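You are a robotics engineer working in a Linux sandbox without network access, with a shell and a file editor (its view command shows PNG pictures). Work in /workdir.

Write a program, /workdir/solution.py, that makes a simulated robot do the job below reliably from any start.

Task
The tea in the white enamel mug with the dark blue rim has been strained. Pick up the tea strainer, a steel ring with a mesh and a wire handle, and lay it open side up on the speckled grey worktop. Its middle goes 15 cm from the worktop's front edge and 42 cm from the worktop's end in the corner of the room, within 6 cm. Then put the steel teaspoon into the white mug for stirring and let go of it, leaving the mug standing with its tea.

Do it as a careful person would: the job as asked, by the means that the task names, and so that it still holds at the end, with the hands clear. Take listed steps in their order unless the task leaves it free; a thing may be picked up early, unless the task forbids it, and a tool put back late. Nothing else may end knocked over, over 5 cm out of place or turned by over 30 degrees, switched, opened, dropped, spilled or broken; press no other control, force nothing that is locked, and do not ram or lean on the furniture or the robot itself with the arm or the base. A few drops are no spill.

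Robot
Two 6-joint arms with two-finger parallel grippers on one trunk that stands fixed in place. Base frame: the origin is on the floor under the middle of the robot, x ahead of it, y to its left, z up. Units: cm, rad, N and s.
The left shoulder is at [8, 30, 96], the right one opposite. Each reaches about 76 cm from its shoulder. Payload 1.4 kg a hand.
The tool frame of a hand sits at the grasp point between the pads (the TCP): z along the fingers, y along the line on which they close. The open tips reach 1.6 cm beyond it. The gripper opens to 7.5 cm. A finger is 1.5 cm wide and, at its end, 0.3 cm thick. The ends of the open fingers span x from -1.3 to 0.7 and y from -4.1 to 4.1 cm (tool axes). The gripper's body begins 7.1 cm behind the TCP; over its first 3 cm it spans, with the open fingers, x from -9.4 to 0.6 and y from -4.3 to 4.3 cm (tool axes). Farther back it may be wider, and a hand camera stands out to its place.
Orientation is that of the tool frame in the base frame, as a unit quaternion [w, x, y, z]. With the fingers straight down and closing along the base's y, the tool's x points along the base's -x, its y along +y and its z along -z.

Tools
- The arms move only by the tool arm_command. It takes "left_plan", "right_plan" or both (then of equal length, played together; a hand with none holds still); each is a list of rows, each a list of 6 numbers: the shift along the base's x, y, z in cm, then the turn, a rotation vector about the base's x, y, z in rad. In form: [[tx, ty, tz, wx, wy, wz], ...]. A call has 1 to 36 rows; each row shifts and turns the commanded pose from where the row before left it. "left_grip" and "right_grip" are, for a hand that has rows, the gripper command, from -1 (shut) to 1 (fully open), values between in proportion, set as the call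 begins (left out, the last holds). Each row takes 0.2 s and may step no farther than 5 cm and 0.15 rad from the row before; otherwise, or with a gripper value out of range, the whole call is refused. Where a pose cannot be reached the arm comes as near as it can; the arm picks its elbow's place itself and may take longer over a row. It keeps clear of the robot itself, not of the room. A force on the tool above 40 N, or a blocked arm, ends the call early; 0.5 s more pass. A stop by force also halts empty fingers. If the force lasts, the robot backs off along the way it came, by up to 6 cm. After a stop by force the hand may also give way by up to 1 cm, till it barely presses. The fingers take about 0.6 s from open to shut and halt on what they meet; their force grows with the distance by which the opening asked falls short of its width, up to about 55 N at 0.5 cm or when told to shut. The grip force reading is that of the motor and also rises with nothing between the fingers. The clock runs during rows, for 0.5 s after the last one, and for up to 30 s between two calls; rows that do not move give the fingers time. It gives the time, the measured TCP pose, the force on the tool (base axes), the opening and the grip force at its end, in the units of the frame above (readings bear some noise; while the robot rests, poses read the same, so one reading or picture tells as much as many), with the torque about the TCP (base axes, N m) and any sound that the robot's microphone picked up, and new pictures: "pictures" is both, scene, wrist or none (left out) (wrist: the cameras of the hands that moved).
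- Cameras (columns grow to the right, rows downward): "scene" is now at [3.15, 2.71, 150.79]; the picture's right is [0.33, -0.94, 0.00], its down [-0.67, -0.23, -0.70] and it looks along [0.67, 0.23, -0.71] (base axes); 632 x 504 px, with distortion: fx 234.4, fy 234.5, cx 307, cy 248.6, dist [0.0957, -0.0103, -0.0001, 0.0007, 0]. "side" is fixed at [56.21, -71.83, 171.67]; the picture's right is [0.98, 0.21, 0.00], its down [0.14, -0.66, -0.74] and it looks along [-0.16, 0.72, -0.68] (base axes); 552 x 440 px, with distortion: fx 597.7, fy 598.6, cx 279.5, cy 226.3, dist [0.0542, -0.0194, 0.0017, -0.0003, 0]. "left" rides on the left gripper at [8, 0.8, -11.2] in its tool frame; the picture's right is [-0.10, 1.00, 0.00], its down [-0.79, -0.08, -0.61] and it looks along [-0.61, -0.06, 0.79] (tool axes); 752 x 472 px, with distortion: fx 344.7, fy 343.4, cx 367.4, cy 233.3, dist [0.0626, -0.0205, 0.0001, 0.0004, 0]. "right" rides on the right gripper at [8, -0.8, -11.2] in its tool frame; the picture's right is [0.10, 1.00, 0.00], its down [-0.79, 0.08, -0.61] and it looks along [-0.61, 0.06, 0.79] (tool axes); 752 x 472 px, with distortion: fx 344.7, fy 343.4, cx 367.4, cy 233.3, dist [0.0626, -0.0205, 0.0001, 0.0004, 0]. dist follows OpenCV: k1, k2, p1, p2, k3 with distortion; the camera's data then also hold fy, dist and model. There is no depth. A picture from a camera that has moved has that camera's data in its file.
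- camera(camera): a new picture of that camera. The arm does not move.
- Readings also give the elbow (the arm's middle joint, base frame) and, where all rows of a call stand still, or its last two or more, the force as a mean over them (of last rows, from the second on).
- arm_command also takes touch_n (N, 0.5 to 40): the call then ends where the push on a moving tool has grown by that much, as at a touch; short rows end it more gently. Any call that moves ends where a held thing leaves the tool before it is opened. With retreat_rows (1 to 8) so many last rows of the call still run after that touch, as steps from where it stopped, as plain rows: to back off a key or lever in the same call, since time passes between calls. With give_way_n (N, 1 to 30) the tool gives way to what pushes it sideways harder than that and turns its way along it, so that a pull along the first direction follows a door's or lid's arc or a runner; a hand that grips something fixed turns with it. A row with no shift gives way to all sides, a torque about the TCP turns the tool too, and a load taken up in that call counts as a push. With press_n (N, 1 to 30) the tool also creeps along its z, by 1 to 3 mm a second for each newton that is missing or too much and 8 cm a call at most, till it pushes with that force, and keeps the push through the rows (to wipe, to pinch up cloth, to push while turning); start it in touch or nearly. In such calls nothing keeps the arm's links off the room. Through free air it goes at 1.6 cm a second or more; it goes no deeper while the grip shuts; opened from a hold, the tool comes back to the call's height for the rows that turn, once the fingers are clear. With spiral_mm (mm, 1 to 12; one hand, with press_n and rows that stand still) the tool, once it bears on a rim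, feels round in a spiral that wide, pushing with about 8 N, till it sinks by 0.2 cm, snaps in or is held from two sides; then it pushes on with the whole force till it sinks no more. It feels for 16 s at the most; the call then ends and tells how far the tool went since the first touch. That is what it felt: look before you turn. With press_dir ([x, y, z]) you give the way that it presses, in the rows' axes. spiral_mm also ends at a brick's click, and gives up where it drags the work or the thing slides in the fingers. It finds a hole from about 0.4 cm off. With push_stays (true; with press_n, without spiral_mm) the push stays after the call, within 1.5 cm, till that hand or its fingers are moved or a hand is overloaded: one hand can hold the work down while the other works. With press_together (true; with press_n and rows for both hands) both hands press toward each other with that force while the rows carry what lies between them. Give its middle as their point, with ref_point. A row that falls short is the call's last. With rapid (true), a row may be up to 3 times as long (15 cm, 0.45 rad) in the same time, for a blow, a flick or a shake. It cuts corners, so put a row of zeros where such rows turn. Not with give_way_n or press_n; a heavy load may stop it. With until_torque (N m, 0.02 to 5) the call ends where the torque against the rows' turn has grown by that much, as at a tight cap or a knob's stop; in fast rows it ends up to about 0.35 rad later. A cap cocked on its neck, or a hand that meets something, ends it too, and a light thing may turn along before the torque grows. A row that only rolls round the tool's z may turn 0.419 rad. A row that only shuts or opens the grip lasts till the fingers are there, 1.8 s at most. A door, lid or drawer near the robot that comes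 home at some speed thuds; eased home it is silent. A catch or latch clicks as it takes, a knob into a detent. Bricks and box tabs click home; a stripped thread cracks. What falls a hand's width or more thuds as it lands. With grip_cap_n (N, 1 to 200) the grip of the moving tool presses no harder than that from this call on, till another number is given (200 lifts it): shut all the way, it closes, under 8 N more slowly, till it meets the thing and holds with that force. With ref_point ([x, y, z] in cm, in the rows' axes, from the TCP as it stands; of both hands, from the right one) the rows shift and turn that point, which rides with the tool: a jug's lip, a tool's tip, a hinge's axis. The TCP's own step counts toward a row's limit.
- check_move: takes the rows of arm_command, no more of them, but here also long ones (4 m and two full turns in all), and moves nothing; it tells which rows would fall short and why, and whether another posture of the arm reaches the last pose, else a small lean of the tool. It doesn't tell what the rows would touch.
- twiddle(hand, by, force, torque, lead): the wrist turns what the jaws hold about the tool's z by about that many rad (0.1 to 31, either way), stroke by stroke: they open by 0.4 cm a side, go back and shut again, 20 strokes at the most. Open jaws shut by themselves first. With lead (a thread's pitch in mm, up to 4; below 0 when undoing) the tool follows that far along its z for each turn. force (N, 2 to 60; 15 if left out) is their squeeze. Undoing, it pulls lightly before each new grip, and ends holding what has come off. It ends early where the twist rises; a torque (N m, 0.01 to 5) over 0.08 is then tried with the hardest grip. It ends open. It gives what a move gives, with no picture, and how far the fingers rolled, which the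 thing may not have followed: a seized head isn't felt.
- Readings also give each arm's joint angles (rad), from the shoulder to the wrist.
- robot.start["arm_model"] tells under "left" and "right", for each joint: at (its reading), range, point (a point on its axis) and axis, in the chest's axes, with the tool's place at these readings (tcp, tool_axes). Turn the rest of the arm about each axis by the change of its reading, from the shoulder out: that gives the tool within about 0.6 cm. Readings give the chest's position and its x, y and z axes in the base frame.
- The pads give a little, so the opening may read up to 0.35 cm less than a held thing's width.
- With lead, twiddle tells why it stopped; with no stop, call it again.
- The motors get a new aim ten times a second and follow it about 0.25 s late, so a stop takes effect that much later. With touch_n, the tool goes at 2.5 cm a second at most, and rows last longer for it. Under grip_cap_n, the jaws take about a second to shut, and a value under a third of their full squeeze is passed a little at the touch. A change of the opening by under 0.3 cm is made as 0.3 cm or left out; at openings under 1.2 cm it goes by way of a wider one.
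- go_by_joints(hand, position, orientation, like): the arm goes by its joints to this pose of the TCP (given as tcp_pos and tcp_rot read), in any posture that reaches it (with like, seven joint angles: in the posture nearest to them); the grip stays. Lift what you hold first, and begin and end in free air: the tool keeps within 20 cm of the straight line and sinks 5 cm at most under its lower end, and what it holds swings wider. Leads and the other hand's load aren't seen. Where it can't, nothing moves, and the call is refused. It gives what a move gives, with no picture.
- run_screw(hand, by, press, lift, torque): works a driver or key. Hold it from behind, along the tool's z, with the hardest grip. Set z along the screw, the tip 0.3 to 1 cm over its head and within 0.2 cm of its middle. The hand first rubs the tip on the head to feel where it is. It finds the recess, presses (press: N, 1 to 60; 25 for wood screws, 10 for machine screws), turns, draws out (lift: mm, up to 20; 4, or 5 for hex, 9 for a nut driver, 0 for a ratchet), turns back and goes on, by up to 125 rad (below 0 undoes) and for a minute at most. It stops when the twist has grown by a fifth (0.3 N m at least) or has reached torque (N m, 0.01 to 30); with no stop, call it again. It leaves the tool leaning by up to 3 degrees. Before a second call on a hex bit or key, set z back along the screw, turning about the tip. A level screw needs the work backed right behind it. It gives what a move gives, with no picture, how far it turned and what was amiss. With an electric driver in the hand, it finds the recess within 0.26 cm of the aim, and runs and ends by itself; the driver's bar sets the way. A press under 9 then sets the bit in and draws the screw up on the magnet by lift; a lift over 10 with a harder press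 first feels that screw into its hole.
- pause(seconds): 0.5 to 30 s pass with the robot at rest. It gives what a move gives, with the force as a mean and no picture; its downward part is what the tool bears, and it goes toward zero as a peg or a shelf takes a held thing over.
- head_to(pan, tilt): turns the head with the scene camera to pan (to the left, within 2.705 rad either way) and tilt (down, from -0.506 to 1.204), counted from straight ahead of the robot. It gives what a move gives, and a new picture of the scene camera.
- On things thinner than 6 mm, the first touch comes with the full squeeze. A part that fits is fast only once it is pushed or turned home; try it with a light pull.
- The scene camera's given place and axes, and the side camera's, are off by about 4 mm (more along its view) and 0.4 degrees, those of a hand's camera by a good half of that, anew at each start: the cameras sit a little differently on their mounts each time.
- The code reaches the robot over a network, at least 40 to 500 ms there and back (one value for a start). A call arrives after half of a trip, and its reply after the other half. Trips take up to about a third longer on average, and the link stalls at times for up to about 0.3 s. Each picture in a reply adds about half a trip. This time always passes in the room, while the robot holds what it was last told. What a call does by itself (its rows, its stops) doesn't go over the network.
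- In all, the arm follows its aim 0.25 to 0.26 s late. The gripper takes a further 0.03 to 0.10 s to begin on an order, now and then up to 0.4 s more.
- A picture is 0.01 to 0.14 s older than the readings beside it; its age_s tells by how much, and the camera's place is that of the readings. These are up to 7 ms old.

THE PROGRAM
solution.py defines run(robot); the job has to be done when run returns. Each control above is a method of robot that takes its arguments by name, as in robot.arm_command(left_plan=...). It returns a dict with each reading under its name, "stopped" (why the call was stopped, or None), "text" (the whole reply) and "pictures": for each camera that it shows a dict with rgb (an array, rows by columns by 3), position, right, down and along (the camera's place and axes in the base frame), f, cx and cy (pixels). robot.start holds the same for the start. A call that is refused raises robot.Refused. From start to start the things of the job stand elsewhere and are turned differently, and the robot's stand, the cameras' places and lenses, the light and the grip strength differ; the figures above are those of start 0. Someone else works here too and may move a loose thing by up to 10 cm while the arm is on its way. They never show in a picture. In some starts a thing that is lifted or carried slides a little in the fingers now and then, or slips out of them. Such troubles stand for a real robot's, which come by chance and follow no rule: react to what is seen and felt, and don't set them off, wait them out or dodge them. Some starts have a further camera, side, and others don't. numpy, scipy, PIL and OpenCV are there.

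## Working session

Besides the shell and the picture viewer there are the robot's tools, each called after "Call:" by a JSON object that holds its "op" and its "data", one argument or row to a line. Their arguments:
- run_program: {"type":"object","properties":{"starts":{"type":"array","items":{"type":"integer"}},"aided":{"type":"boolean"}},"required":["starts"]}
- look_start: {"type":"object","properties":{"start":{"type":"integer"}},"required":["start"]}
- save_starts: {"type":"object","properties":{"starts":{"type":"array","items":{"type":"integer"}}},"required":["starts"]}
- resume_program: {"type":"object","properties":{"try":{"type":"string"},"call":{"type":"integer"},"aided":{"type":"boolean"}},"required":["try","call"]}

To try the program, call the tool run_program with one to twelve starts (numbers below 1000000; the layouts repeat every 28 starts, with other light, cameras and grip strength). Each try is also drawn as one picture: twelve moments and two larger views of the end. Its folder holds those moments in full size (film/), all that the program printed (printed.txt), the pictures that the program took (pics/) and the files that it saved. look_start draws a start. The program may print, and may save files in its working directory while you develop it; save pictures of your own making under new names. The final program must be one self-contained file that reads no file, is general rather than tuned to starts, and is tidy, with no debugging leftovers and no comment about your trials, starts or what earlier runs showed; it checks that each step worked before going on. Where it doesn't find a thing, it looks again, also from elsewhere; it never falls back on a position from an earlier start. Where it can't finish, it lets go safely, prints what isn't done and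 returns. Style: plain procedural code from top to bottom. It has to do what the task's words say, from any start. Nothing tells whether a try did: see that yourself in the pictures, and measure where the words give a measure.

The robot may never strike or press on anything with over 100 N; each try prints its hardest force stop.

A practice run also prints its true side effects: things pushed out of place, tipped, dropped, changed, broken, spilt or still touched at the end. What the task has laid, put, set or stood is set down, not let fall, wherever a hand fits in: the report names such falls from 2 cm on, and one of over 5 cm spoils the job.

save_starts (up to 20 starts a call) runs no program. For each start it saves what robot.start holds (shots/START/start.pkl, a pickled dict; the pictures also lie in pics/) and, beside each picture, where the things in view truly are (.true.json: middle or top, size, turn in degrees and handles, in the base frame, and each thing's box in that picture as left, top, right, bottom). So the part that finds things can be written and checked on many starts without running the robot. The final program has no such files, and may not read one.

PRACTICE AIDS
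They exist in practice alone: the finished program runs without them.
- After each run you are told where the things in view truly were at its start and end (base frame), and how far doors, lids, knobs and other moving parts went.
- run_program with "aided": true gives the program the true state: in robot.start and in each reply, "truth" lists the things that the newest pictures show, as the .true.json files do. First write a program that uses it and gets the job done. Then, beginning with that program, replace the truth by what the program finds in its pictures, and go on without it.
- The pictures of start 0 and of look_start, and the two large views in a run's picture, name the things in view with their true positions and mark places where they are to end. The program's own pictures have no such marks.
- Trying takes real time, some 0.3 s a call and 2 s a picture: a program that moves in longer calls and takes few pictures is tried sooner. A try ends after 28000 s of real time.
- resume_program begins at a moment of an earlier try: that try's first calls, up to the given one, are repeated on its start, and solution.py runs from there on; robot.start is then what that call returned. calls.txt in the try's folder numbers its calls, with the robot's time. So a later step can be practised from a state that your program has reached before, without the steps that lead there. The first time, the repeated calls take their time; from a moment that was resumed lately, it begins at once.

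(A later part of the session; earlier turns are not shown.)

```bash
cd /workdir && cat src/25_find.py src/30_plan.py
```

```text
# ---------------------------------------------------------------- finding the things

def find_edges(view):
    """The worktop's front edge, over the green doors, and its end, a dark line along the left wall; or None."""
    x = np.arange(22, 75, 0.1)
    green = np.median(seen_at(view, view["tint"][..., 1], x, np.arange(-15, 15, 0.3)[:, None], WORKTOP - SLAB), 0)
    drop = sum(-width * ndimage.gaussian_filter1d(green, width, order=1) for width in (4, 30))
    front = x[np.argmax(drop)]
    y = np.arange(45, 90, 0.1)
    light = seen_at(view, view["light"], front + np.arange(12, 46, 0.3)[:, None], y, WORKTOP)
    darker = np.median(-ndimage.gaussian_filter(light, (6, 2.5), order=(0, 1)), 0)
    wall = np.median(light[:, 70:] - light[:, 5:-65], 0)
    line = np.maximum(darker[:-70], 0) * wall
    note('edges', drop.max(), line.max() * 1e3, np.max(line * (np.abs(y[:-70] - y[np.argmax(line)]) > 2)) * 1e3) #DEV
    return (front, y[np.argmax(line)] - 0.4) if drop.max() > 0.02 and line.max() > 0.001 else None


def coloured(view):
    """Where a view shows sizeable patches of colour."""
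    return np.linalg.norm(broadly(view["tint"], 15), axis=-1) > 0.1


def work_area(job):
    """The lowest and the highest x, y and heading for a thing in the front part of the worktop."""
    return [job["front"], -40.0, -200.0], [job["front"] + FREE_DEPTH - 3, job["end"] - 10, 200.0]


def on_worktop(values):
    x, y, yaw = values.T
    return shift(x, y, WORKTOP) @ turn("z", yaw)


def find_mug(job, view, size):
    """Pose (handle along x) and match of a mug that is size times as wide, deep and tall as the enamel one."""
    eye, stretch = view["eye"], np.diag([*size, 1])

    def facing(values):
        x, y, _ = values.T
        return shift(x, y, WORKTOP) @ turn("z", np.degrees(np.arctan2(eye[1] - y, eye[0] - x))) @ stretch

    body = mug_outline(np.array([50.0, 0, eye[2] - WORKTOP]))
    (x, y, _), score = best_of(lambda values: match(view, body, facing(values)), *work_area(job), 40000)
    poses = shift(x, y, WORKTOP) @ turn("z", np.arange(-180, 180, 4.0))
    return poses[np.argmax(match(view, mug_handle_outline(), poses @ stretch))], score


def map_grid():
    return np.indices(MAP_SHAPE) * MAP_STEP + MAP_CORNER[:, None, None]


def footprint(pose, balls):
    """A map of the distance from some balls, seen from above."""
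    x, y = map_grid()
    return np.min([np.hypot(x - centre[0], y - centre[1]) - radius
                   for centre, radius in zip(at(pose, balls[:, :3]), balls[:, 3])], 0)


def map_worktop(job, view):
    """Notes the worktop's edges, the mugs and the other obstacles from a view of the head. False if they don't show."""
    edges = find_edges(view)
    if edges is None:
        return False
    job["front"], job["end"] = edges
    blueness = np.clip(view["tint"][..., 2] - view["tint"][..., 0], 0.2, 1.0)
    blue, blue_score = find_mug(job, {**view, "light": blueness}, BLUE_MUG_SIZE)
    mug, score = find_mug(job, {**view, "hidden": view["hidden"] | grown(blueness > 0.5, 3)}, (1, 1, 1))
    note('mugs', score, blue_score) #DEV
    if score < 0.22:
        return False
    x, y = map_grid()
    job["mug"], job["mugs"] = mug, [mug]
    job["clutter"] = [(22.0, job["front"] + FREE_DEPTH - x), (7.3, footprint(mug, MUG_BALLS[1:]))]
    if blue_score > 0.14:
        job["mugs"].append(blue @ np.diag([*BLUE_MUG_SIZE, 1]))
        job["clutter"].append((MUG_HEIGHT * BLUE_MUG_SIZE[2], footprint(blue, MUG_BALLS)))
    flat = seen_at(view, coloured(view) & ~grown(without_mugs(job, view)["hidden"], 4), x, y, WORKTOP + 0.5)
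    flat[(x < job["front"] + 1) | (y > job["end"] - 3)] = 0
    if flat.any():
        job["clutter"].append((1.0, MAP_STEP * (ndimage.distance_transform_edt(flat == 0)
                                                - ndimage.distance_transform_edt(flat))))
    return True


def without_mugs(job, view):
    view = {**view, "hidden": view["hidden"].copy()}
    for mug in job["mugs"]:
        hide(view, at(mug, np.r_[arc(MUG_RADIUS, 0), arc(MUG_RADIUS, MUG_HEIGHT)]))
        hide(view, at(mug, flanks(mug_handle_outline(), 0.5, eye_in(view, mug))))
    return view


def bare_worktop(job, view):
    """A view that keeps only the small things on the bare worktop, and how strongly each place glints."""
    view = without_mugs(job, view)
    hide(view, np.stack(combinations([job["front"] + FREE_DEPTH, 150], [-60, 80], [WORKTOP, WORKTOP + 30]), -1))
    hide(view, np.stack(combinations([job["front"] - 2], [-60, 80], [WORKTOP - 2, WORKTOP - 40]), -1))
    for points in job["ruled out"]:
        hide(view, points)
    ground = broadly(view["light"], 41)
    steps = cv2.morphologyEx(ground, cv2.MORPH_GRADIENT, np.ones((9, 9), np.uint8)) > 0.22
    dark = ground < np.median(ground[view["hidden"] == 0]) - 0.6
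    hidden = view["hidden"] | grown(steps | coloured(view), 3) | grown(dark, 20)
    detail = (view["light"] - ground) * (hidden == 0)
    unrest = np.sqrt(cv2.GaussianBlur(cv2.GaussianBlur(detail, (0, 0), 1.5) ** 2, (0, 0), 4))
    return {**view, "light": detail, "hidden": hidden, "glint": np.tanh(unrest / 0.2)}


def find_strainer_on_mug(job, view):
    """Pose and match of the strainer, with its handle on the mug's rim and its bowl in the mug or on the far rim."""
    def across_mug(values):
        yaw, along, aside, slope = values.T
        slope = slope + np.interp(along, [5.0, 6.0, 7.2, 8.6], [0, 12, 20, SLOPE_ON_MUG])
        return job["mug"] @ turn("z", yaw) @ shift(-4.2, aside, MUG_HEIGHT + 0.1) @ turn("y", -slope) @ shift(along, 0, 0)

    view = {**view, "hidden": view["hidden"].copy()}
    hide(view, at(job["mug"], np.r_[mug_outline(eye_in(view, job["mug"])), mug_handle_outline()]), filled=False)
    outline = strainer_outline(80 * UP)
    values, score = best_of(lambda v: match(view, outline, across_mug(v)), [-200, 4, -1.5, -4], [200, 10, 1.5, 4], 60000)
    return across_mug(values), score


def find_strainer(job, view):
    """Pose and match of the strainer on the worktop."""
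    view, outline = bare_worktop(job, view), strainer_outline(80 * UP)
    values, score = best_of(lambda v: match(view, outline, on_worktop(v) @ strainer_at_rest()), *work_area(job), 400000)
    return on_worktop(values) @ strainer_at_rest(), score


def strainer_at_rest():
    return shift(0, 0, BOWL_DEPTH + 0.1) @ turn("y", -SLOPE_ON_WORKTOP)


def find_spoon(job, view):
    """Pose and match of the spoon on the worktop, by its outline and the glint of its bowl."""
    def rate(values):
        poses = on_worktop(values)
        return match(view, outline, poses) + 0.3 * seen_at(view, view["glint"], *at(poses, [[4.8, 0, 1.0]]).T)[0]

    view, outline = bare_worktop(job, view), spoon_outline(80 * UP)
    values, score = best_of(rate, *work_area(job), 400000)
    return on_worktop(values), score


# ---------------------------------------------------------------- choosing grips and places

STRAINER_OPENING, SPOON_OPENING, RELEASE_OPENING = 5.0, 3.4, 2.6


def backed_off(tools, back, up):
    return shift(0, 0, up) @ tools @ shift(0, 0, -back)


def gripping_cost(job, hand, tools, opening, cost):
    """Like awkwardness, for the whole way of the fingers from opening to shut."""
    worst = np.zeros(len(tools))
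    for part in (1.0, 0.5, 0.0):
        worst = np.maximum(worst, awkwardness(job, hand, tools, part * opening, np.where(np.isfinite(worst), cost, np.inf)))
    return worst


def strainer_hold(along, tilt):
    return shift(along, 0, 0) @ pointing_down(tilt) @ shift(0, 0, -0.3)


def strainer_places(job):
    """Poses in which the strainer may be let go, bowl on the worktop, and what speaks against each."""
    steps = np.arange(-4, 4.1, 1.0)
    dx, dy, yaw = combinations(steps, steps, np.arange(-180, 180, 15))
    goal = strainer_goal(job)
    flat = shift(goal[0] + dx, goal[1] + dy, WORKTOP + BOWL_DEPTH) @ turn("z", yaw) @ shift(-STRAINER_MIDDLE, 0, 0)
    balls = at(flat, STRAINER_BALLS[:, :3])
    gap = (gap_to_things(job, balls) - STRAINER_BALLS[:, 3]).min(1)
    ring_off = np.linalg.norm(flat[:, :2, 3] - goal, axis=1)
    cost = (np.hypot(dx, dy) / 3) ** 2 + 0.4 * np.maximum(0, ring_off - 3.5) + 3 * np.maximum(0, 1 - gap / 3.5) ** 2
    cost[(gap < 0.8) | (np.hypot(dx, dy) > TOLERANCE - 1.5) | (balls[..., 0].min(1) < job["front"] + 1)] = np.inf
    best = np.argsort(cost)[:500]
    return flat[best], cost[best]


def plan_laying(job, hand, hold, places):
    """The best tool pose for letting go of the strainer, and its cost."""
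    flat, place_cost = places
    index, slope, roll = combinations(np.arange(len(flat)), [9, 4, 0], [-25, -12, 0, 12, 25])
    index = index.astype(int)
    tools = flat[index] @ turn("y", -slope) @ turn("x", roll) @ hold
    cost = place_cost[index] + (9 - slope) / 9 + (roll / 20) ** 2
    cost = awkwardness(job, hand, tools, STRAINER_OPENING, cost)
    cost = awkwardness(job, hand, backed_off(tools, 1, 4), STRAINER_OPENING, cost)
    return tools[np.argmin(cost)], cost.min()


def plan_strainer(job, strainer):
    """The hand, its pose on the strainer's handle before it shuts and its hold afterwards, or None."""
    along, tilt, skew, roll = combinations([-11.8, -11.0, -9.0, -7.0], np.arange(-20, 46, 5), [-20, -10, 0, 10, 20],
                                           np.arange(-28, 29, 7))
    grips = shift(along, 0, 0) @ turn("x", roll) @ turn("z", skew) @ strainer_hold(0, tilt)
    tools = strainer @ grips
    base_cost = (skew / 12) ** 2 + (roll / 14) ** 2 + ((tilt - 20) / 40) ** 2
    base_cost[at(tools, FINGERTIP)[:, 2] < WORKTOP + FINGERTIP_RADIUS] = np.inf
    places = strainer_places(job)
    best_cost, best = np.inf, None
    for hand in HANDS:
        cost = gripping_cost(job, hand, tools, STRAINER_OPENING, base_cost)
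        cost = awkwardness(job, hand, backed_off(tools, 2.5, 2.5), STRAINER_OPENING, cost)
        for lean in np.unique(tilt):
            i = np.argmin(np.where(tilt == lean, cost, np.inf))
            if tilt[i] == lean and cost[i] < best_cost:
                hold = strainer_hold(along[i], lean)
                total = cost[i] + plan_laying(job, hand, hold, places)[1]
                if total < best_cost:
                    best_cost, best = total, (hand, grips[i], hold)
                    NOTE = (hand, along[i], lean, skew[i], roll[i], cost[i], total) #DEV
    if best: note('strainer plan', NOTE) #DEV
    return best


def spoon_grip(along, flip, tilt, skew=0.0, roll=0.0):
    """The tool in the lying spoon's frame, fingertips on the worktop at both sides of the handle."""
    return (shift(along, 0, FINGERTIP_RADIUS) @ turn("x", roll) @ turn("z", flip + skew) @ pointing_down(tilt)
            @ shift(*-FINGERTIP))


def plan_dipping(job, hand, hold):
    """Tool poses with the spoon's bowl over the mug and down in it, and their cost."""
    azimuth, slope, spin = combinations(np.arange(0, 360, 15), [52, 58, 66, 76, 88], np.arange(0, 360, 15))
    attitude = turn("z", azimuth) @ turn("y", slope) @ turn("x", spin) @ shift(*-SPOON_TIP) @ hold
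    ahead = at(turn("z", azimuth), [1, 0, 0]).T / np.tan(np.radians(slope))
    x, y = job["mug"][:2, 3]
    inside = shift(x + 3.0 * ahead[0], y + 3.0 * ahead[1], WORKTOP + 1.0) @ attitude
    over = shift(x + 0.8 * ahead[0], y + 0.8 * ahead[1], WORKTOP + MUG_HEIGHT + 2.0) @ attitude
    cost = awkwardness(job, hand, over, 1.0, np.abs(slope - 58) / 15)
    cost = awkwardness(job, hand, inside, RELEASE_OPENING, cost)
    cost = awkwardness(job, hand, backed_off(inside, 4, 1), RELEASE_OPENING, cost)
    best = np.argmin(cost)
    return over[best], inside[best], cost[best]


def picking_cost(job, hand, tools, cost, opening=SPOON_OPENING):
    """Adds to cost what speaks against going down on the worktop at these tool poses."""
    cost = cost + 2 * np.maximum(0, job["front"] + 0.8 - at(tools, FINGERTIP)[:, 0])
    cost = gripping_cost(job, hand, tools, opening, cost)
    return awkwardness(job, hand, backed_off(tools, 2.5, 2.0), opening, cost)


def spoon_places(job, dipping):
    """Free places where the spoon would lie well for being taken to the mug, and their cost."""
    x, y, yaw = combinations(job["front"] + np.arange(5, 26, 2.0), np.arange(-30, 31, 2.0), np.arange(-120, 121, 15))
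    places = shift(x, y, WORKTOP) @ turn("z", yaw)
    balls = at(places, SPOON_BALLS[:, :3])
    gap = np.minimum(gap_to_things(job, balls), balls[..., 0] - job["front"]) - SPOON_BALLS[:, 3]
    places, gap = places[gap.min(1) > 1.5], gap.min(1)[gap.min(1) > 1.5]
    cost = np.full(len(places), np.inf)
    for (hand, flip, tilt), onward in dipping.items():
        if flip == 0 and np.isfinite(onward):
            cost = np.minimum(cost, picking_cost(job, hand, places @ spoon_grip(-3.3, flip, tilt), onward))
    cost += np.maximum(0, 1 - gap / 4)
    best = np.argsort(cost)[:400]
    return places[best], cost[best]


def plan_spoon(job, spoon, dipping):
    """How to take the spoon: hand, grip and hold, and a tool pose to put it down at if it must be turned first."""
    along, flip, tilt, skew, roll, width = combinations([-5.8, -4.4, -3.3, -2.5, -1.0, 1.0], [0, 180], SPOON_TILTS,
                                                        np.arange(-48, 49, 12), [-16, -8, 0, 8, 16], [SPOON_OPENING, 2.3])
    opening = width / np.cos(np.radians(skew)) + 1.5 * np.abs(np.tan(np.radians(skew)))
    grips = spoon_grip(along, flip, tilt, skew, roll)
    base_cost = (skew / 24) ** 2 + (roll / np.interp(along, [-3.3, 0.5], [6, 12])) ** 2 + SPOON_OPENING - width
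    base_cost += np.maximum(0, -3.3 - along)
    picking = {hand: picking_cost(job, hand, spoon @ grips, base_cost, opening) for hand in HANDS}
    best_cost, best = np.inf, None
    for hand in HANDS:
        cost = picking[hand] + [dipping[hand, f, t] for f, t in zip(flip, tilt)]
        cost += np.where(along < -2, np.maximum(0, along + 3.3), np.inf)
        i = np.argmin(cost)
        if cost[i] < best_cost:
            best_cost, best = cost[i], (hand, grips[i], opening[i], spoon_grip(along[i], flip[i], tilt[i]), None)
            NOTE = (hand, along[i], flip[i], tilt[i], skew[i], roll[i], picking[hand][i], cost[i]) #DEV
    detour = 3.0
    if best_cost <= detour + min(dipping.values()):
        note('spoon plan', NOTE) #DEV
        return best
    places, place_cost = spoon_places(job, dipping)
    index, lean = combinations(np.arange(len(places)), [-30, -15, 0, 15, 30])
    index = index.astype(int)
    for hand in HANDS:
        tried = set()
        for i in np.argsort(picking[hand]):
            if not detour + picking[hand][i] + place_cost.min(initial=np.inf) < best_cost:
                break
            if (along[i], flip[i], tilt[i]) in tried:
                continue
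            tried.add((along[i], flip[i], tilt[i]))
            hold = spoon_grip(along[i], flip[i], tilt[i])
            tools = places[index] @ turn("x", lean) @ hold
            cost = detour + picking[hand][i] + place_cost[index] + (lean / 25) ** 2
            cost = picking_cost(job, hand, tools, np.where(cost < best_cost, cost, np.inf))
            if cost.min() < best_cost:
                best_cost, best = cost.min(), (hand, grips[i], opening[i], hold, tools[np.argmin(cost)])
                k = np.argmin(cost); NOTE = (hand, along[i], flip[i], tilt[i], skew[i], roll[i], picking[hand][i], 'to', *places[index[k], :2, 3], heading(places[index[k]]), lean[k], place_cost[index[k]], cost[k]) #DEV
    if best: note('spoon plan', NOTE) #DEV
    return best


SPOON_TILTS = np.arange(-30, 51, 5.0)


def dipping_costs(job):
    """For each hand and way of holding the spoon, the cost of getting the spoon into the mug."""
    return {(hand, flip, tilt): plan_dipping(job, hand, spoon_grip(-3.3, flip, tilt))[2] + ((tilt - 30) / 50) ** 2 + flip / 360
            for hand in HANDS for flip in (0, 180) for tilt in SPOON_TILTS}


def strainer_goal(job):
    return np.array([job["front"] + FROM_FRONT, job["end"] - FROM_END])
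```

```bash
cd /workdir && for f in dev/lib.py dev/data.py dev/aid.py dev/flow_aid.py dev/spy.py dev/pics.py; do echo "#### $f"; cat $f; done
```

```text
#### dev/lib.py
import sys,time; sys.path.insert(0,'/workdir/dev')
from data import *
from show import grid
for _f in ('src/10_head.py','src/20_see.py','src/25_find.py','src/30_plan.py','dev/aid.py'):
    try: exec(compile(open('/workdir/'+_f).read(),_f,'exec'))
    except FileNotFoundError: pass
def mkview(cam,p,r):
    v=view_of(p,2,np.stack(combinations([22,100],[-50,90],[85,100]),-1)) if cam=='scene' else view_of(p)
    if cam!='scene': hide_gripper(v,tool_pose({'reply':r},cam),r[cam+'_opening'])
    return v
def bgr(v): return np.clip(np.exp(v['light'][...,None]+v['tint'])*150/np.exp(np.percentile(v['light'],70))-10,0,255).astype(np.uint8)[...,::-1].copy()
def true_mug(T):
    m=T['enamel mug'];a=np.radians(m['yaw']);return shift(m['centre'][0]-1.6*np.cos(a),m['centre'][1]-1.6*np.sin(a),WORKTOP)
def tile(v,items,label,size=300,flip=None,margin=1.25):
    pts=[pixels(v,at(p,o.reshape(-1,3))).reshape(-1,2,2) for o,p,c in items]
    H,W=v['light'].shape
    a=np.clip(np.concatenate([q.reshape(-1,2) for q in pts]),0,[W,H]);c=(a.min(0)+a.max(0))/2;k=size/max(60,np.ptp(a,axis=0).max()*margin)
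    if v['zoom']==1: k=-k
    A=np.array([[k,0,size/2-k*c[0]],[0,k,size/2-k*c[1]]]);im=cv2.warpAffine(bgr(v),A,(size,size),flags=cv2.INTER_CUBIC)
    for q,(o,p,col) in zip(pts,items):
        for m in np.clip(q.mean(1)*k+A[:,2],-99,999): cv2.circle(im,(int(m[0]*8),int(m[1]*8)),6,col,-1,cv2.LINE_AA,3)
    cv2.putText(im,label,(2,13),0,.45,(0,255,255),1);return im
def dev(a,b):
    d=np.linalg.inv(a)@b;return np.r_[d[:3,3],np.degrees(Rotation.from_matrix(d[:3,:3]).as_rotvec())].round(1)
#### dev/data.py
import sys,glob,pickle,json,re; sys.path.insert(0,'/workdir/dev')
import numpy as np
from kin import start,truth
def logs(pattern='*'):
    for f in sorted(glob.glob(f'/workdir/runs/{pattern}/log.pkl')):
        yield f.split('/')[-2].replace('_start',':').lstrip('0'),pickle.load(open(f,'rb'))
def pictures(tags,pattern='00[56]*',cams=('scene','left','right')):
    for name,L in logs(pattern):
        T={}
        for i,(t,r,c) in enumerate(L):
            T={**T,**{x['name']:x for x in r.get('truth',[])}}
            for cam,p in r['pictures'].items():
                if t in tags and cam in cams: yield f'{name}:{i}:{t}',cam,p,T,r
def shots():
    for s in sorted(int(f.split('/')[-1]) for f in glob.glob('/workdir/shots/*')):
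        r=start(s); yield f'{s}','scene',r['pictures']['scene'],truth(s),r
#### dev/aid.py


import sys
NOTES=sys.stdout
def note(*a):
    def f(x):
        if isinstance(x,(tuple,list,np.ndarray)): return '['+' '.join(f(y) for y in x)+']'
        return f'{x:.2f}'.rstrip('0').rstrip('.') if isinstance(x,(float,np.floating)) else str(x)
    print(*[f(x) for x in a],file=NOTES,flush=True)

def true_world(job,T,strainer=False):
    e=lambda t:np.array([np.cos(np.radians(t['yaw'])),np.sin(np.radians(t['yaw']))])
    m=T['enamel mug'];b=T['mug'];top=T['store unit worktop']['top']
    mug=np.array(m['centre'][:2])-1.6*e(m);bl=np.array(b['centre'][:2])-1.9*e(b)
    X,Y=np.indices(MAP_SHAPE)*MAP_STEP+MAP_CORNER[:,None,None]
    disc=lambda c,r: np.hypot(X-c[0],Y-c[1])-r
    mid=np.minimum.reduce([disc(bl,3.9),disc(bl+5*e(b),1.2),disc(bl+6.7*e(b),1)])
    hd=np.minimum(disc(mug+5.2*e(m),1),disc(mug+6.6*e(m),1))
    low=outside_corner(Y-(top[1]-14),top[0]-23.5-X)
    job.update(front=top[0]-30,end=top[1]+70,mug=shift(*mug,WORKTOP)@turn("z",m["yaw"]),clutter=[(9.5,mid),(7.3,hd),(1.,low),(22,top[0]+6-X)])
    if strainer:
        s=T['tea strainer'];c=np.array(s['centre'][:2])
        job['clutter'].append((4.5,np.minimum.reduce([disc(c+4.7*e(s),3.5)]+[disc(c-k*e(s),1) for k in range(9)])))
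def true_spoon(T):
    t=T['teaspoon'];return shift(t['centre'][0],t['centre'][1],WORKTOP)@turn('z',t['yaw'])
def true_strainer(T):
    t=T['tea strainer'];return shift(*t['centre'])@turn('z',t['yaw'])@turn('y',-t['tilt'])@shift(4.4,0,0.85)@turn('y',-13.)
#### dev/flow_aid.py


def look(job,camera,tag=''):
    job['robot'].tag=tag
    return job['robot'].camera(camera=camera)['pictures'][camera]
def state(job,hand,name,tag):
    t=job['robot'].T[name];r=job['reply'];inv=np.linalg.inv(tool_pose(job,hand))
    note(' ',len(job['robot'].log)-1,tag,'open',r[hand+'_opening'],r[hand+'_grip_force'],'Fz',r[hand+'_force'][2],'miss',(tool_pose(job,hand)-job[hand]['aim'])[:3,3].round(1),'thing',t['centre'],t['yaw'],t['tilt'],'in tool',at(inv,t['centre']).round(1))
def run(robot):
    job={'robot':robot,'reply':robot.start}
    for h in HANDS:
        job[h]=read_arm(robot.start['arm_model'][h],np.array(robot.start['chest position']));job[h]['aim']=tool_pose(job,h)
    T=robot.T;true_world(job,T)
    robot.tag='first';robot.head_to(pan=0.15,tilt=0.85)
    for h in HANDS: park(job,h)
    look(job,'scene','survey')
    for attempt in range(3):
        true_world(job,T);S=true_strainer(T)
        hand,grip,hold=plan_strainer(job,S)
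        high=backed_off(S@grip,7,2);travel(job,hand,high);look(job,hand,'s_high');travel(job,hand,backed_off(S@grip,2.5,2.5));look(job,hand,'s_hover')
        if np.abs(true_strainer(T)-S).max()>.7: note('strainer moved',T['tea strainer']['centre'],T['enamel mug']['centre']);robot.pause(seconds=2);look(job,'scene','moved');continue
        set_opening(job,hand,STRAINER_OPENING)
        go_straight(job,hand,S@grip,1.);settle(job,hand,S@grip);look(job,hand,'s_at');state(job,hand,'tea strainer','at')
        if np.abs(true_strainer(T)-S).max()>.7: note('strainer moved late',T['tea strainer']['centre'],T['enamel mug']['centre']);go_straight(job,hand,backed_off(S@grip,2.5,2.5));robot.pause(seconds=2);look(job,'scene','moved');continue
        break
    set_opening(job,hand,0);state(job,hand,'tea strainer','shut');note('   expect',at(np.linalg.inv(hold),[-4.48,0,0.16]).round(1))
    load=held_balls(hold,STRAINER_BALLS)
    go_straight(job,hand,backed_off(S@grip,1,3.),1.);state(job,hand,'tea strainer','lifted')
    place=plan_laying(job,hand,hold,strainer_places(job))[0]
    travel(job,hand,backed_off(place,1,4),load);look(job,hand,'s_held');look(job,'scene','s_held');state(job,hand,'tea strainer','over')
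    go_straight(job,hand,place,.8);state(job,hand,'tea strainer','down')
    set_opening(job,hand,STRAINER_OPENING);state(job,hand,'tea strainer','open')
    go_straight(job,hand,backed_off(place,1,4));look(job,hand,'s_laid');park(job,hand);set_opening(job,hand,7.5)
    look(job,'scene','laid');note('off goal',np.array(T['tea strainer']['centre'][:2])-strainer_goal(job))
    true_world(job,T,True);dipping=dipping_costs(job)
    for attempt in range(5):
        true_world(job,T,True);S=true_spoon(T)
        hand,grip,opening,hold,put=plan_spoon(job,S,dipping)
        travel(job,hand,backed_off(S@grip,7,3));set_opening(job,hand,7.5);look(job,hand,'p_high')
        travel(job,hand,backed_off(S@grip,2.5,2));look(job,hand,'p_hover')
        if np.abs(true_spoon(T)-S).max()>.7: note('spoon moved',T['teaspoon']['centre']);robot.pause(seconds=2);look(job,'scene','moved');continue
        set_opening(job,hand,opening)
        go_straight(job,hand,backed_off(S@grip,0,1),1.);settle(job,hand,backed_off(S@grip,0,1));look(job,hand,'p_at')
        if np.abs(true_spoon(T)-S).max()>.7: note('spoon moved late',T['teaspoon']['centre']);go_straight(job,hand,backed_off(S@grip,2.5,2));robot.pause(seconds=2);look(job,'scene','moved');continue
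        go_straight(job,hand,shift(0,0,-1.8)@job[hand]['aim'],.5);state(job,hand,'teaspoon','down');note('   tip z',at(tool_pose(job,hand),FINGERTIP)[2]-WORKTOP-FINGERTIP_RADIUS)
        set_opening(job,hand,0);state(job,hand,'teaspoon','shut');note('   expect',at(np.linalg.inv(hold),[0,0,0.7]).round(1))
        go_straight(job,hand,backed_off(S@grip,0.5,2.5),1.);state(job,hand,'teaspoon','lifted')
        if opening_of(job,hand)<.1: set_opening(job,hand,opening);look(job,'scene','miss');continue
        load=held_balls(hold,SPOON_BALLS)
        if put is not None:
            travel(job,hand,backed_off(put,2.5,2),load);go_straight(job,hand,backed_off(put,0,.2),.8);state(job,hand,'teaspoon','put')
            set_opening(job,hand,SPOON_OPENING);go_straight(job,hand,backed_off(put,2.5,2));look(job,hand,'p_put');state(job,hand,'teaspoon','let go');continue
        over,inside,c=plan_dipping(job,hand,hold)
        travel(job,hand,over,load);look(job,hand,'p_over');look(job,'scene','p_over');state(job,hand,'teaspoon','over')
        if opening_of(job,hand)<.1: set_opening(job,hand,opening);continue
        go_straight(job,hand,inside,1.);look(job,hand,'p_in');state(job,hand,'teaspoon','in')
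        set_opening(job,hand,RELEASE_OPENING);state(job,hand,'teaspoon','open')
        go_straight(job,hand,backed_off(inside,4,1),1.);set_opening(job,hand,7.5);look(job,hand,'p_done');park(job,hand);look(job,'scene','done');state(job,hand,'teaspoon','end')
        break
#### dev/spy.py


import pickle, time, traceback
KEEP=('tea strainer','teaspoon','enamel mug','mug','store unit worktop')
class Spy:
    def __init__(s,r): s.r=r; s.start=r.start; s.Refused=r.Refused; s.log=[]; s.T={}; s.tag=''; s.last=r.start; s.add('start',{},r.start)
    def add(s,name,kw,rep):
        rep=dict(rep)
        rep['truth']=[t for t in rep.get('truth',[]) if t['name'] in KEEP]
        for t in rep['truth']: s.T[t['name']]=t
        if 'time' in rep: s.last=rep
        s.log.append((s.tag or name,{**s.last,**rep},kw)); s.tag=''
    def __getattr__(s,name):
        def f(**kw):
            rep=getattr(s.r,name)(**kw); s.add(name,kw,rep)
            if rep.get('stopped') or 'out of reach' in rep['text'] or 'sound' in rep['text']:
                note('  !! call',len(s.log)-1,rep.get('stopped'),[l[:150] for l in rep['text'].split('\n') if 'reach' in l or 'sound' in l])
            return rep
        return f
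_run=run
def run(robot):
    global NOTES
    NOTES=open('notes.txt','w')
    spy=Spy(robot)
    try: _run(spy)
    except Exception: print(traceback.format_exc())
    pickle.dump(spy.log,open('log.pkl','wb'))
#### dev/pics.py
import sys,glob,pickle; sys.path.insert(0,'/workdir/dev')
from show import grid,proj
import cv2,numpy as np
# usage: pics.py cols scale run:start:tag,tag ...
ims=[]
for a in sys.argv[3:]:
    run,st,tags=a.split(':');tags=tags.split(',')
    L=pickle.load(open(f'/workdir/runs/{int(run):03d}_start{st}/log.pkl','rb'))
    for i,(t,r,c) in enumerate(L):
        for cam,p in r['pictures'].items():
            if t in tags or str(i) in tags or t+'/'+cam in tags:
                im=p['rgb'][:,:,::-1].copy()
                if cam in('left','right'): im=im[::-1,::-1].copy()
                else:
                    u=proj(p,[52,3,95.])[0];im=cv2.resize(cv2.getRectSubPix(im,(251,157),tuple(map(float,u))),None,fx=3,fy=3,interpolation=cv2.INTER_CUBIC)
                cv2.putText(im,f'{st}: {i} {t}',(5,25),0,.9,(0,0,255),2);ims.append(im)
grid(ims,int(sys.argv[1]),'/workdir/v/a.png',float(sys.argv[2]))
```

View /workdir/start0/pics/000_scene.png

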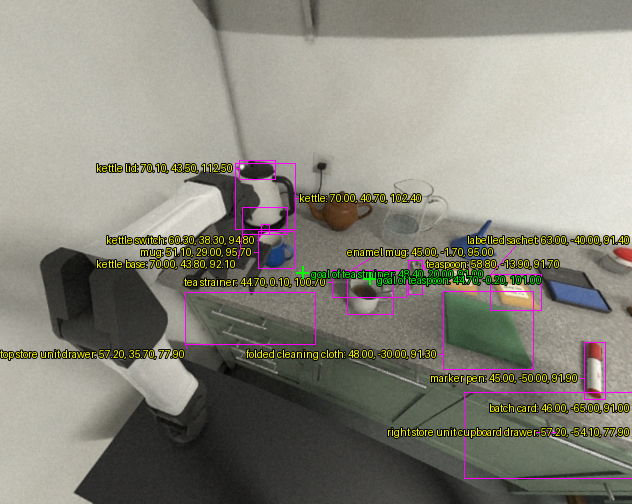

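View /workdir/start0/pics/000_side.png

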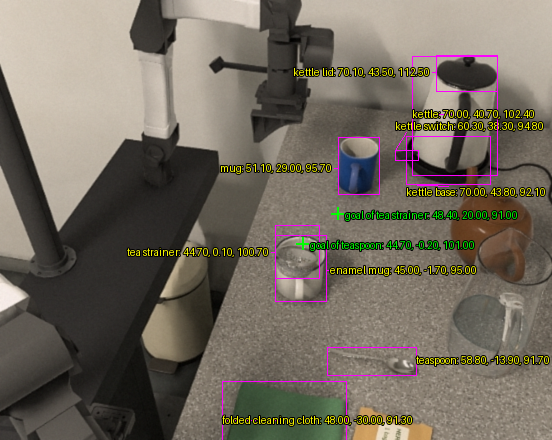

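```bash
cd /workdir && ls runs runs/006_start2 && cat dev/t7.py dev/t3.py dev/kin.py dev/show.py && cat runs/006_start2/notes.txt
```

```text
runs:
003_start0
004_start0
005_start1
005_start3
006_start11
006_start13
006_start17
006_start2
006_start21
006_start23
006_start3
006_start5

runs/006_start2:
calls.txt
film
film.png
log.pkl
notes.txt
pics
printed.txt
solution.py
from lib import *
import itertools
if len(sys.argv)>1: SK[:]=eval(sys.argv[1])
ims=[];rows=[]
for n,cam,p,T,r in itertools.chain(pictures(['laid']),shots()):
    t=time.time();v=mkview(cam,p,r);top=T['store unit worktop']['top']
    fr,en,a,b,c=find_worktop(v);job=dict(front=fr+.6,end=top[1]+70);w=bare_worktop(v)
    v['hidden']=v['hidden']|cv2.dilate(coloured(v),np.ones((7,7),np.uint8))
    Mg,sm=find_mug(job,v,[1,1,1]);o=np.r_[mug_outline(eye_in(v,Mg)),handle_outline()];hide(v,o,Mg);hide(w,o,Mg,True);E=shift(*(Mg-true_mug(T))[:3,3])
    if 'laid' in n:
        S,ss=search(w,strainer_outline(80*UP),lambda q:on_worktop(q,3.1,13),*work_area(job),200000)
    else: S,ss=search(v,strainer_outline(80*UP),lambda q:on_mug(Mg,q),[-200,4,-1.5,-4],[200,10,1.5,4],40000)
    hide(w,strainer_outline(eye_in(v,S)),E@true_strainer(T),True)
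    if 'laid' not in n: job['end']=10
    if n.endswith('21:23:laid'): cv2.imwrite('v/b.png',np.hstack([np.clip(w['light']*400+128,0,255)*(w['hidden']==0),w['glint']*255])[300:700])
    P,sp=find_spoon(job,w)
    hide(w,spoon_outline(80*UP),P,True);w['glint']*=w['hidden']==0;P2,sp2=find_spoon(job,w,100000)
    d=dev(E@true_spoon(T),P)[[0,1,5]]
    if np.abs(d/[1,1,8]).max()>1 or sp2>sp*.85: ims.append(tile(v,[(spoon_outline(80*UP),P,(0,0,255)),(spoon_outline(80*UP),P2,(255,0,0)),(spoon_outline(80*UP)[::9],E@true_spoon(T),(0,255,0))],n,300,margin=1.2))
    note(n,sm,'str',ss,dev(E@true_strainer(T),S)[[0,1,5]] if 'laid' in n else dev(E@true_strainer(T),S)[5],'spoon',sp,sp2,d)
print(time.time()-t);grid(ims,6,'v/a.png')
import sys,time; sys.path.insert(0,'dev')
from kin import start,truth
exec(open('src/10_head.py').read()+open('src/30_plan.py').read()+open('dev/aid.py').read())
d=start(0);job={h:read_arm(d['arm_model'][h],np.array([0,0,96.])) for h in HANDS}
T0=shift(40,10,100.)@turn('z',20.)@turn('x',15.)@pointing_down(30.)
print(np.abs(tool_for(job['left'],joints_for(job['left'],T0)[0])-T0).max())
for s in range(28):
    T=truth(s);true_world(job,T);t=time.time();print(s,end=' ')
    r=plan_strainer(job,true_strainer(T))
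    if r:
        tl=plan_laying(job,r[0],r[2],strainer_places(job))[0]@np.linalg.inv(r[2]);note('     laid',at(tl,[STRAINER_MIDDLE,0,0])[:2]-strainer_goal(job),heading(tl),tl[2,:3],time.time()-t)
    else: print('NONE')
    true_world(job,T,True);t=time.time();dp=dipping_costs(job);t1=time.time()-t;print('     ',end='')
    r=plan_spoon(job,true_spoon(T),dp)
    if not r: print('NONE',min(dp.values()))
    if time.time()-t>2.5: note('      time',t1,time.time()-t)
import numpy as np, pickle, json, glob
from scipy.spatial.transform import Rotation as Rot
def fk(m,q,chest=np.array([0,0,96.])):
    R=np.eye(3);p=np.zeros(3)
    for a,pt,at,qi in zip(m['axis'],m['point'],m['at'],q):
        Ri=Rot.from_rotvec(np.array(a)*(qi-at)).as_matrix()
        p=p+R@(np.array(pt)-Ri@pt);R=R@Ri
    return p+R@m['tcp']+chest, R@np.array(m['tool_axes']).T
def start(s): return pickle.load(open(f'/workdir/shots/{s}/start.pkl','rb'))
def truth(s):
    T={}
    for f in glob.glob(f'/workdir/shots/{s}/pics/*.true.json'):
        for t in json.load(open(f))['things']: T[t['name']]=t
    return T
def arm_geometry(m,chest):
    pts=np.array(m['point'],float); ax=np.array(m['axis'],float); at=np.array(m['at'])
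    side=ax[1]/np.linalg.norm(ax[1]); out=np.cross(side,[0,0,1.])
    Rt=np.array(m['tool_axes']).T
    wrist=pts[6]+ax[6]*((pts[5]-pts[6])@ax[6])
    flat=lambda p: complex((p-pts[0])@out,p[2])
    sh,el,w4,w5=flat(pts[1]),flat(pts[3]),flat(pts[4]),flat(wrist)
    g=dict(base=np.array([pts[0][0],pts[0][1],0])+chest,sh=sh,l1=abs(el-sh),l2=abs(w4-el),l3=abs(w5-w4),wrist=Rt.T@(wrist-m['tcp']),
       rng=np.array(m['range'])[[0,1,3,4,5,6]],sign=np.array([np.sign(ax[0][2]),-1,-1,-1,np.sign(ax[5]@np.cross(Rt[:,2],side)),np.sign(ax[6]@Rt[:,2])]),zero=np.zeros(6))
    g['zero']=at[[0,1,3,4,5,6]]-ik(g,np.array(m['tcp'])+chest,Rt)[0]
    return g
def ik(g,p,R):
    w=p+R@g['wrist']-g['base']
    yaw=np.arctan2(w[...,1],w[...,0])
    out=np.stack([np.cos(yaw),np.sin(yaw),0*yaw],-1); side=np.stack([-np.sin(yaw),np.cos(yaw),0*yaw],-1)
    z=R[...,2]
    pitch=np.arctan2(z[...,2],(z*out).sum(-1))
    swing=np.arcsin(np.clip((z*side).sum(-1),-1,1))
    hinge=-np.sin(pitch)[...,None]*out+np.cos(pitch)[...,None]*np.array([0,0,1.])
    roll=np.arctan2((R[...,1]*hinge).sum(-1),-(R[...,0]*hinge).sum(-1))
    d=np.hypot(w[...,0],w[...,1])+1j*w[...,2]-g['l3']*np.exp(1j*pitch)-g['sh']
    D=np.abs(d)
    bend=np.arccos(np.clip((D**2-g['l1']**2-g['l2']**2)/(2*g['l1']*g['l2']),-1,1))
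    up=np.angle(d)+np.arctan2(g['l2']*np.sin(bend),g['l1']+g['l2']*np.cos(bend))
    q=np.stack([yaw,up,-bend,pitch-(up-bend),swing,roll],-1)*g['sign']+g['zero']
    return q, g['l1']+g['l2']-D
if __name__=='__main__':
    d=start(0)
    for h in ['left','right']:
        m=d['arm_model'][h]; g=arm_geometry(m,np.array([0,0,96.])); print(g)
        rs=np.random.default_rng(0)
        for i in range(4):
            q=np.array(m['at'])+rs.uniform(-.6,.6,7);q[2]=0
            p,R=fk(m,q); print(np.round(ik(g,p,R)[0]-q[[0,1,3,4,5,6]],4))
import sys,pickle,cv2,numpy as np,glob
def log(run):
    return pickle.load(open(glob.glob(f'/workdir/runs/{int(run):03d}_*/log.pkl')[0],'rb'))
def grid(ims,n,out,sc=1):
    h=max(i.shape[0] for i in ims);w=max(i.shape[1] for i in ims)
    ims=[cv2.copyMakeBorder(i if i.ndim==3 else cv2.cvtColor(i,cv2.COLOR_GRAY2BGR),0,h-i.shape[0],0,w-i.shape[1],0) for i in ims]
    while len(ims)%n: ims.append(ims[0]*0)
    g=np.vstack([np.hstack(ims[i:i+n]) for i in range(0,len(ims),n)])
    cv2.imwrite(out,cv2.resize(g,None,fx=sc,fy=sc,interpolation=cv2.INTER_AREA if sc<1 else cv2.INTER_CUBIC))
def proj(c,P):
    R=np.array([c['right'],c['down'],c['along']]);X=(np.atleast_2d(P)-c['position'])@R.T
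    K=np.array([[c['f'],0,c['cx']],[0,c['fy'],c['cy']],[0,0,1]])
    return cv2.projectPoints(X,np.zeros(3),np.zeros(3),K,np.array(c['dist']))[0][:,0]
if __name__=='__main__':
    L=log(sys.argv[1]);ims=[]
    for i,(t,r,c) in enumerate(L):
        for cam,p in r['pictures'].items():
            if cam in('left','right') and (t in sys.argv[2:] or str(i) in sys.argv[2:]):
                im=p['rgb'][:,:,::-1].copy()
                for th in r.get('truth',[]):
                    if th['name'] in('tea strainer','teaspoon'):
                        for q in [th['centre']]+th['handles']: cv2.drawMarker(im,tuple(int(x) for x in np.clip(proj(p,q)[0],-999,999)),(0,0,255),0,12)
                im=im[::-1,::-1].copy();cv2.putText(im,f'{i} {t}',(5,20),0,.7,(0,0,255),2);ims.append(im)
    grid(ims,2,'/workdir/v/a.png')
def plane_view(c,o,u,v,ur,vr,res=40,dots=True):
    a,b=np.meshgrid(np.arange(ur[0],ur[1],1/res),np.arange(vr[1],vr[0],-1/res))
    P=np.array(o)+a[...,None]*np.array(u)+b[...,None]*np.array(v)
    uv=proj(c,P.reshape(-1,3)).reshape(*a.shape,2).astype(np.float32)
    im=cv2.remap(c['rgb'][:,:,::-1].copy(),uv[...,0],uv[...,1],cv2.INTER_CUBIC)
    if dots:
        for i in range(ur[0],ur[1]):
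            for j in range(vr[0],vr[1]+1): cv2.circle(im,((i-ur[0])*res,(vr[1]-j)*res),3 if i%5==0 and j%5==0 else 1,(0,0,255),-1)
    return im
strainer plan [left -11.8 25 0 0 0.42 0.61]
  11 at open 5.01 0 Fz 2 miss [0 -0 -0.1] thing [44.7 5.8 100.7] -90 8 in tool [-6.8 -0 3.2]
  12 shut open 1.7 57.4 Fz 1.7 miss [0 0 -0.2] thing [44.7 5.8 100.7] -89 8 in tool [-6.8 -0 3.1]
   expect [-6.7 0 3.2]
  13 lifted open 1.7 56.3 Fz -3.7 miss [-0.2 -0.2 -0.4] thing [44.4 6.1 104.2] -89 8 in tool [-7 -0.1 3.3]
  16 over open 1.7 57.1 Fz 2.2 miss [-0.3 0.1 0.2] thing [51.8 20.3 98.7] 0 4 in tool [-6.8 0.2 3.1]
  17 down open 1.7 57.2 Fz 2.3 miss [-0.1 -0.1 0.3] thing [52.6 20.1 94] 0 4 in tool [-6.9 0.2 3.1]
  18 open open 5.01 0.1 Fz 1.7 miss [-0.1 -0 0.3] thing [52.2 20.1 93.4] 0 3 in tool [-6.2 0.2 3.4]
off goal [-1.2 0.1]
spoon plan [right -3.3 180 35 -24 8 2.87 5.5]
  33 down open 4.39 0.1 Fz -0.6 miss [0.1 -0.1 0.8] thing [59.4 -8.2 91.7] -107 0 in tool [2.6 -1.3 -1]
   tip z -0.16
  34 shut open 0 40 Fz 2.7 miss [0.1 0 0.7] thing [59.4 -8.2 91.7] -107 5 in tool [2.6 -1.4 -1.1]
   expect [2.8 -0 -0.9]
  35 lifted open 0 40.8 Fz -0.3 miss [0 0.1 -0.9] thing [59.4 -8.2 91.7] -107 5 in tool [3.6 -1.2 1]
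spoon plan [right -3.3 180 35 -24 8 2.87 5.5]
  48 down open 4.39 0 Fz 4.8 miss [-0 0 1.2] thing [59.4 -8.2 91.7] -107 5 in tool [2.3 -1.5 -1.1]
   tip z -0.42
  49 shut open 0 43.8 Fz 1.6 miss [0.5 0.3 1.3] thing [58.8 -8 91.7] -115 5 in tool [2.8 -0.7 -1.7]
   expect [2.8 -0 -0.9]
  50 lifted open 0 43.9 Fz 1.5 miss [-0 -0 -0.4] thing [58.8 -8 91.7] -115 5 in tool [4 -0.6 1.2]
spoon plan [right -2.5 180 35 -12 8 1.63 5.05]
  63 down open 3.8 0 Fz 6.5 miss [0.1 0 1.3] thing [58.8 -8 91.7] -115 5 in tool [2 -0.7 -0.8]
   tip z -0.39
  64 shut open 0.59 56.5 Fz 2.3 miss [0.4 0.2 1.3] thing [58 -7 91.7] -129 18 in tool [1.8 0.7 -1]
   expect [2.2 -0 -0.5]
  65 lifted open 0.59 57.1 Fz -2.6 miss [-0.2 -0 -0.6] thing [57.1 -7.4 94.4] -128 17 in tool [1.9 0.9 -0.9]
  68 over open 0.59 57.2 Fz 10 miss [2.1 1.7 6.4] thing [51.3 8.3 94.4] -41 47 in tool [0.7 -1.1 -1.6]
  !! call 69 None [right hand out of reach, approached as far as the arm can: row 2 (row 2: joint 4, 6 at its end (1 is at the shoulder); short by 0.3 cm and 0.035 rad)]
  70 in open 0.59 56.6 Fz 11.7 miss [0 0 0] thing [50.5 8.3 94.2] -40 46 in tool [0.9 0.6 -0.5]
  71 open open 2.48 0.1 Fz 13.4 miss [-0.3 0.3 0.5] thing [53.3 11.4 91.8] -29 176 in tool [4.2 -1.2 2.9]
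  !! call 76 None [right hand out of reach, approached as far as the arm can: row 15 (row 15: joint 4 at its end (1 is at the shoulder); short by 1.1 cm and 0.122 rad)]
  77 end open 7.49 0 Fz 0.6 miss [0 0 0] thing [53.3 11.4 91.8] -29 176 in tool [-17.3 -14.9 -7.1]
```

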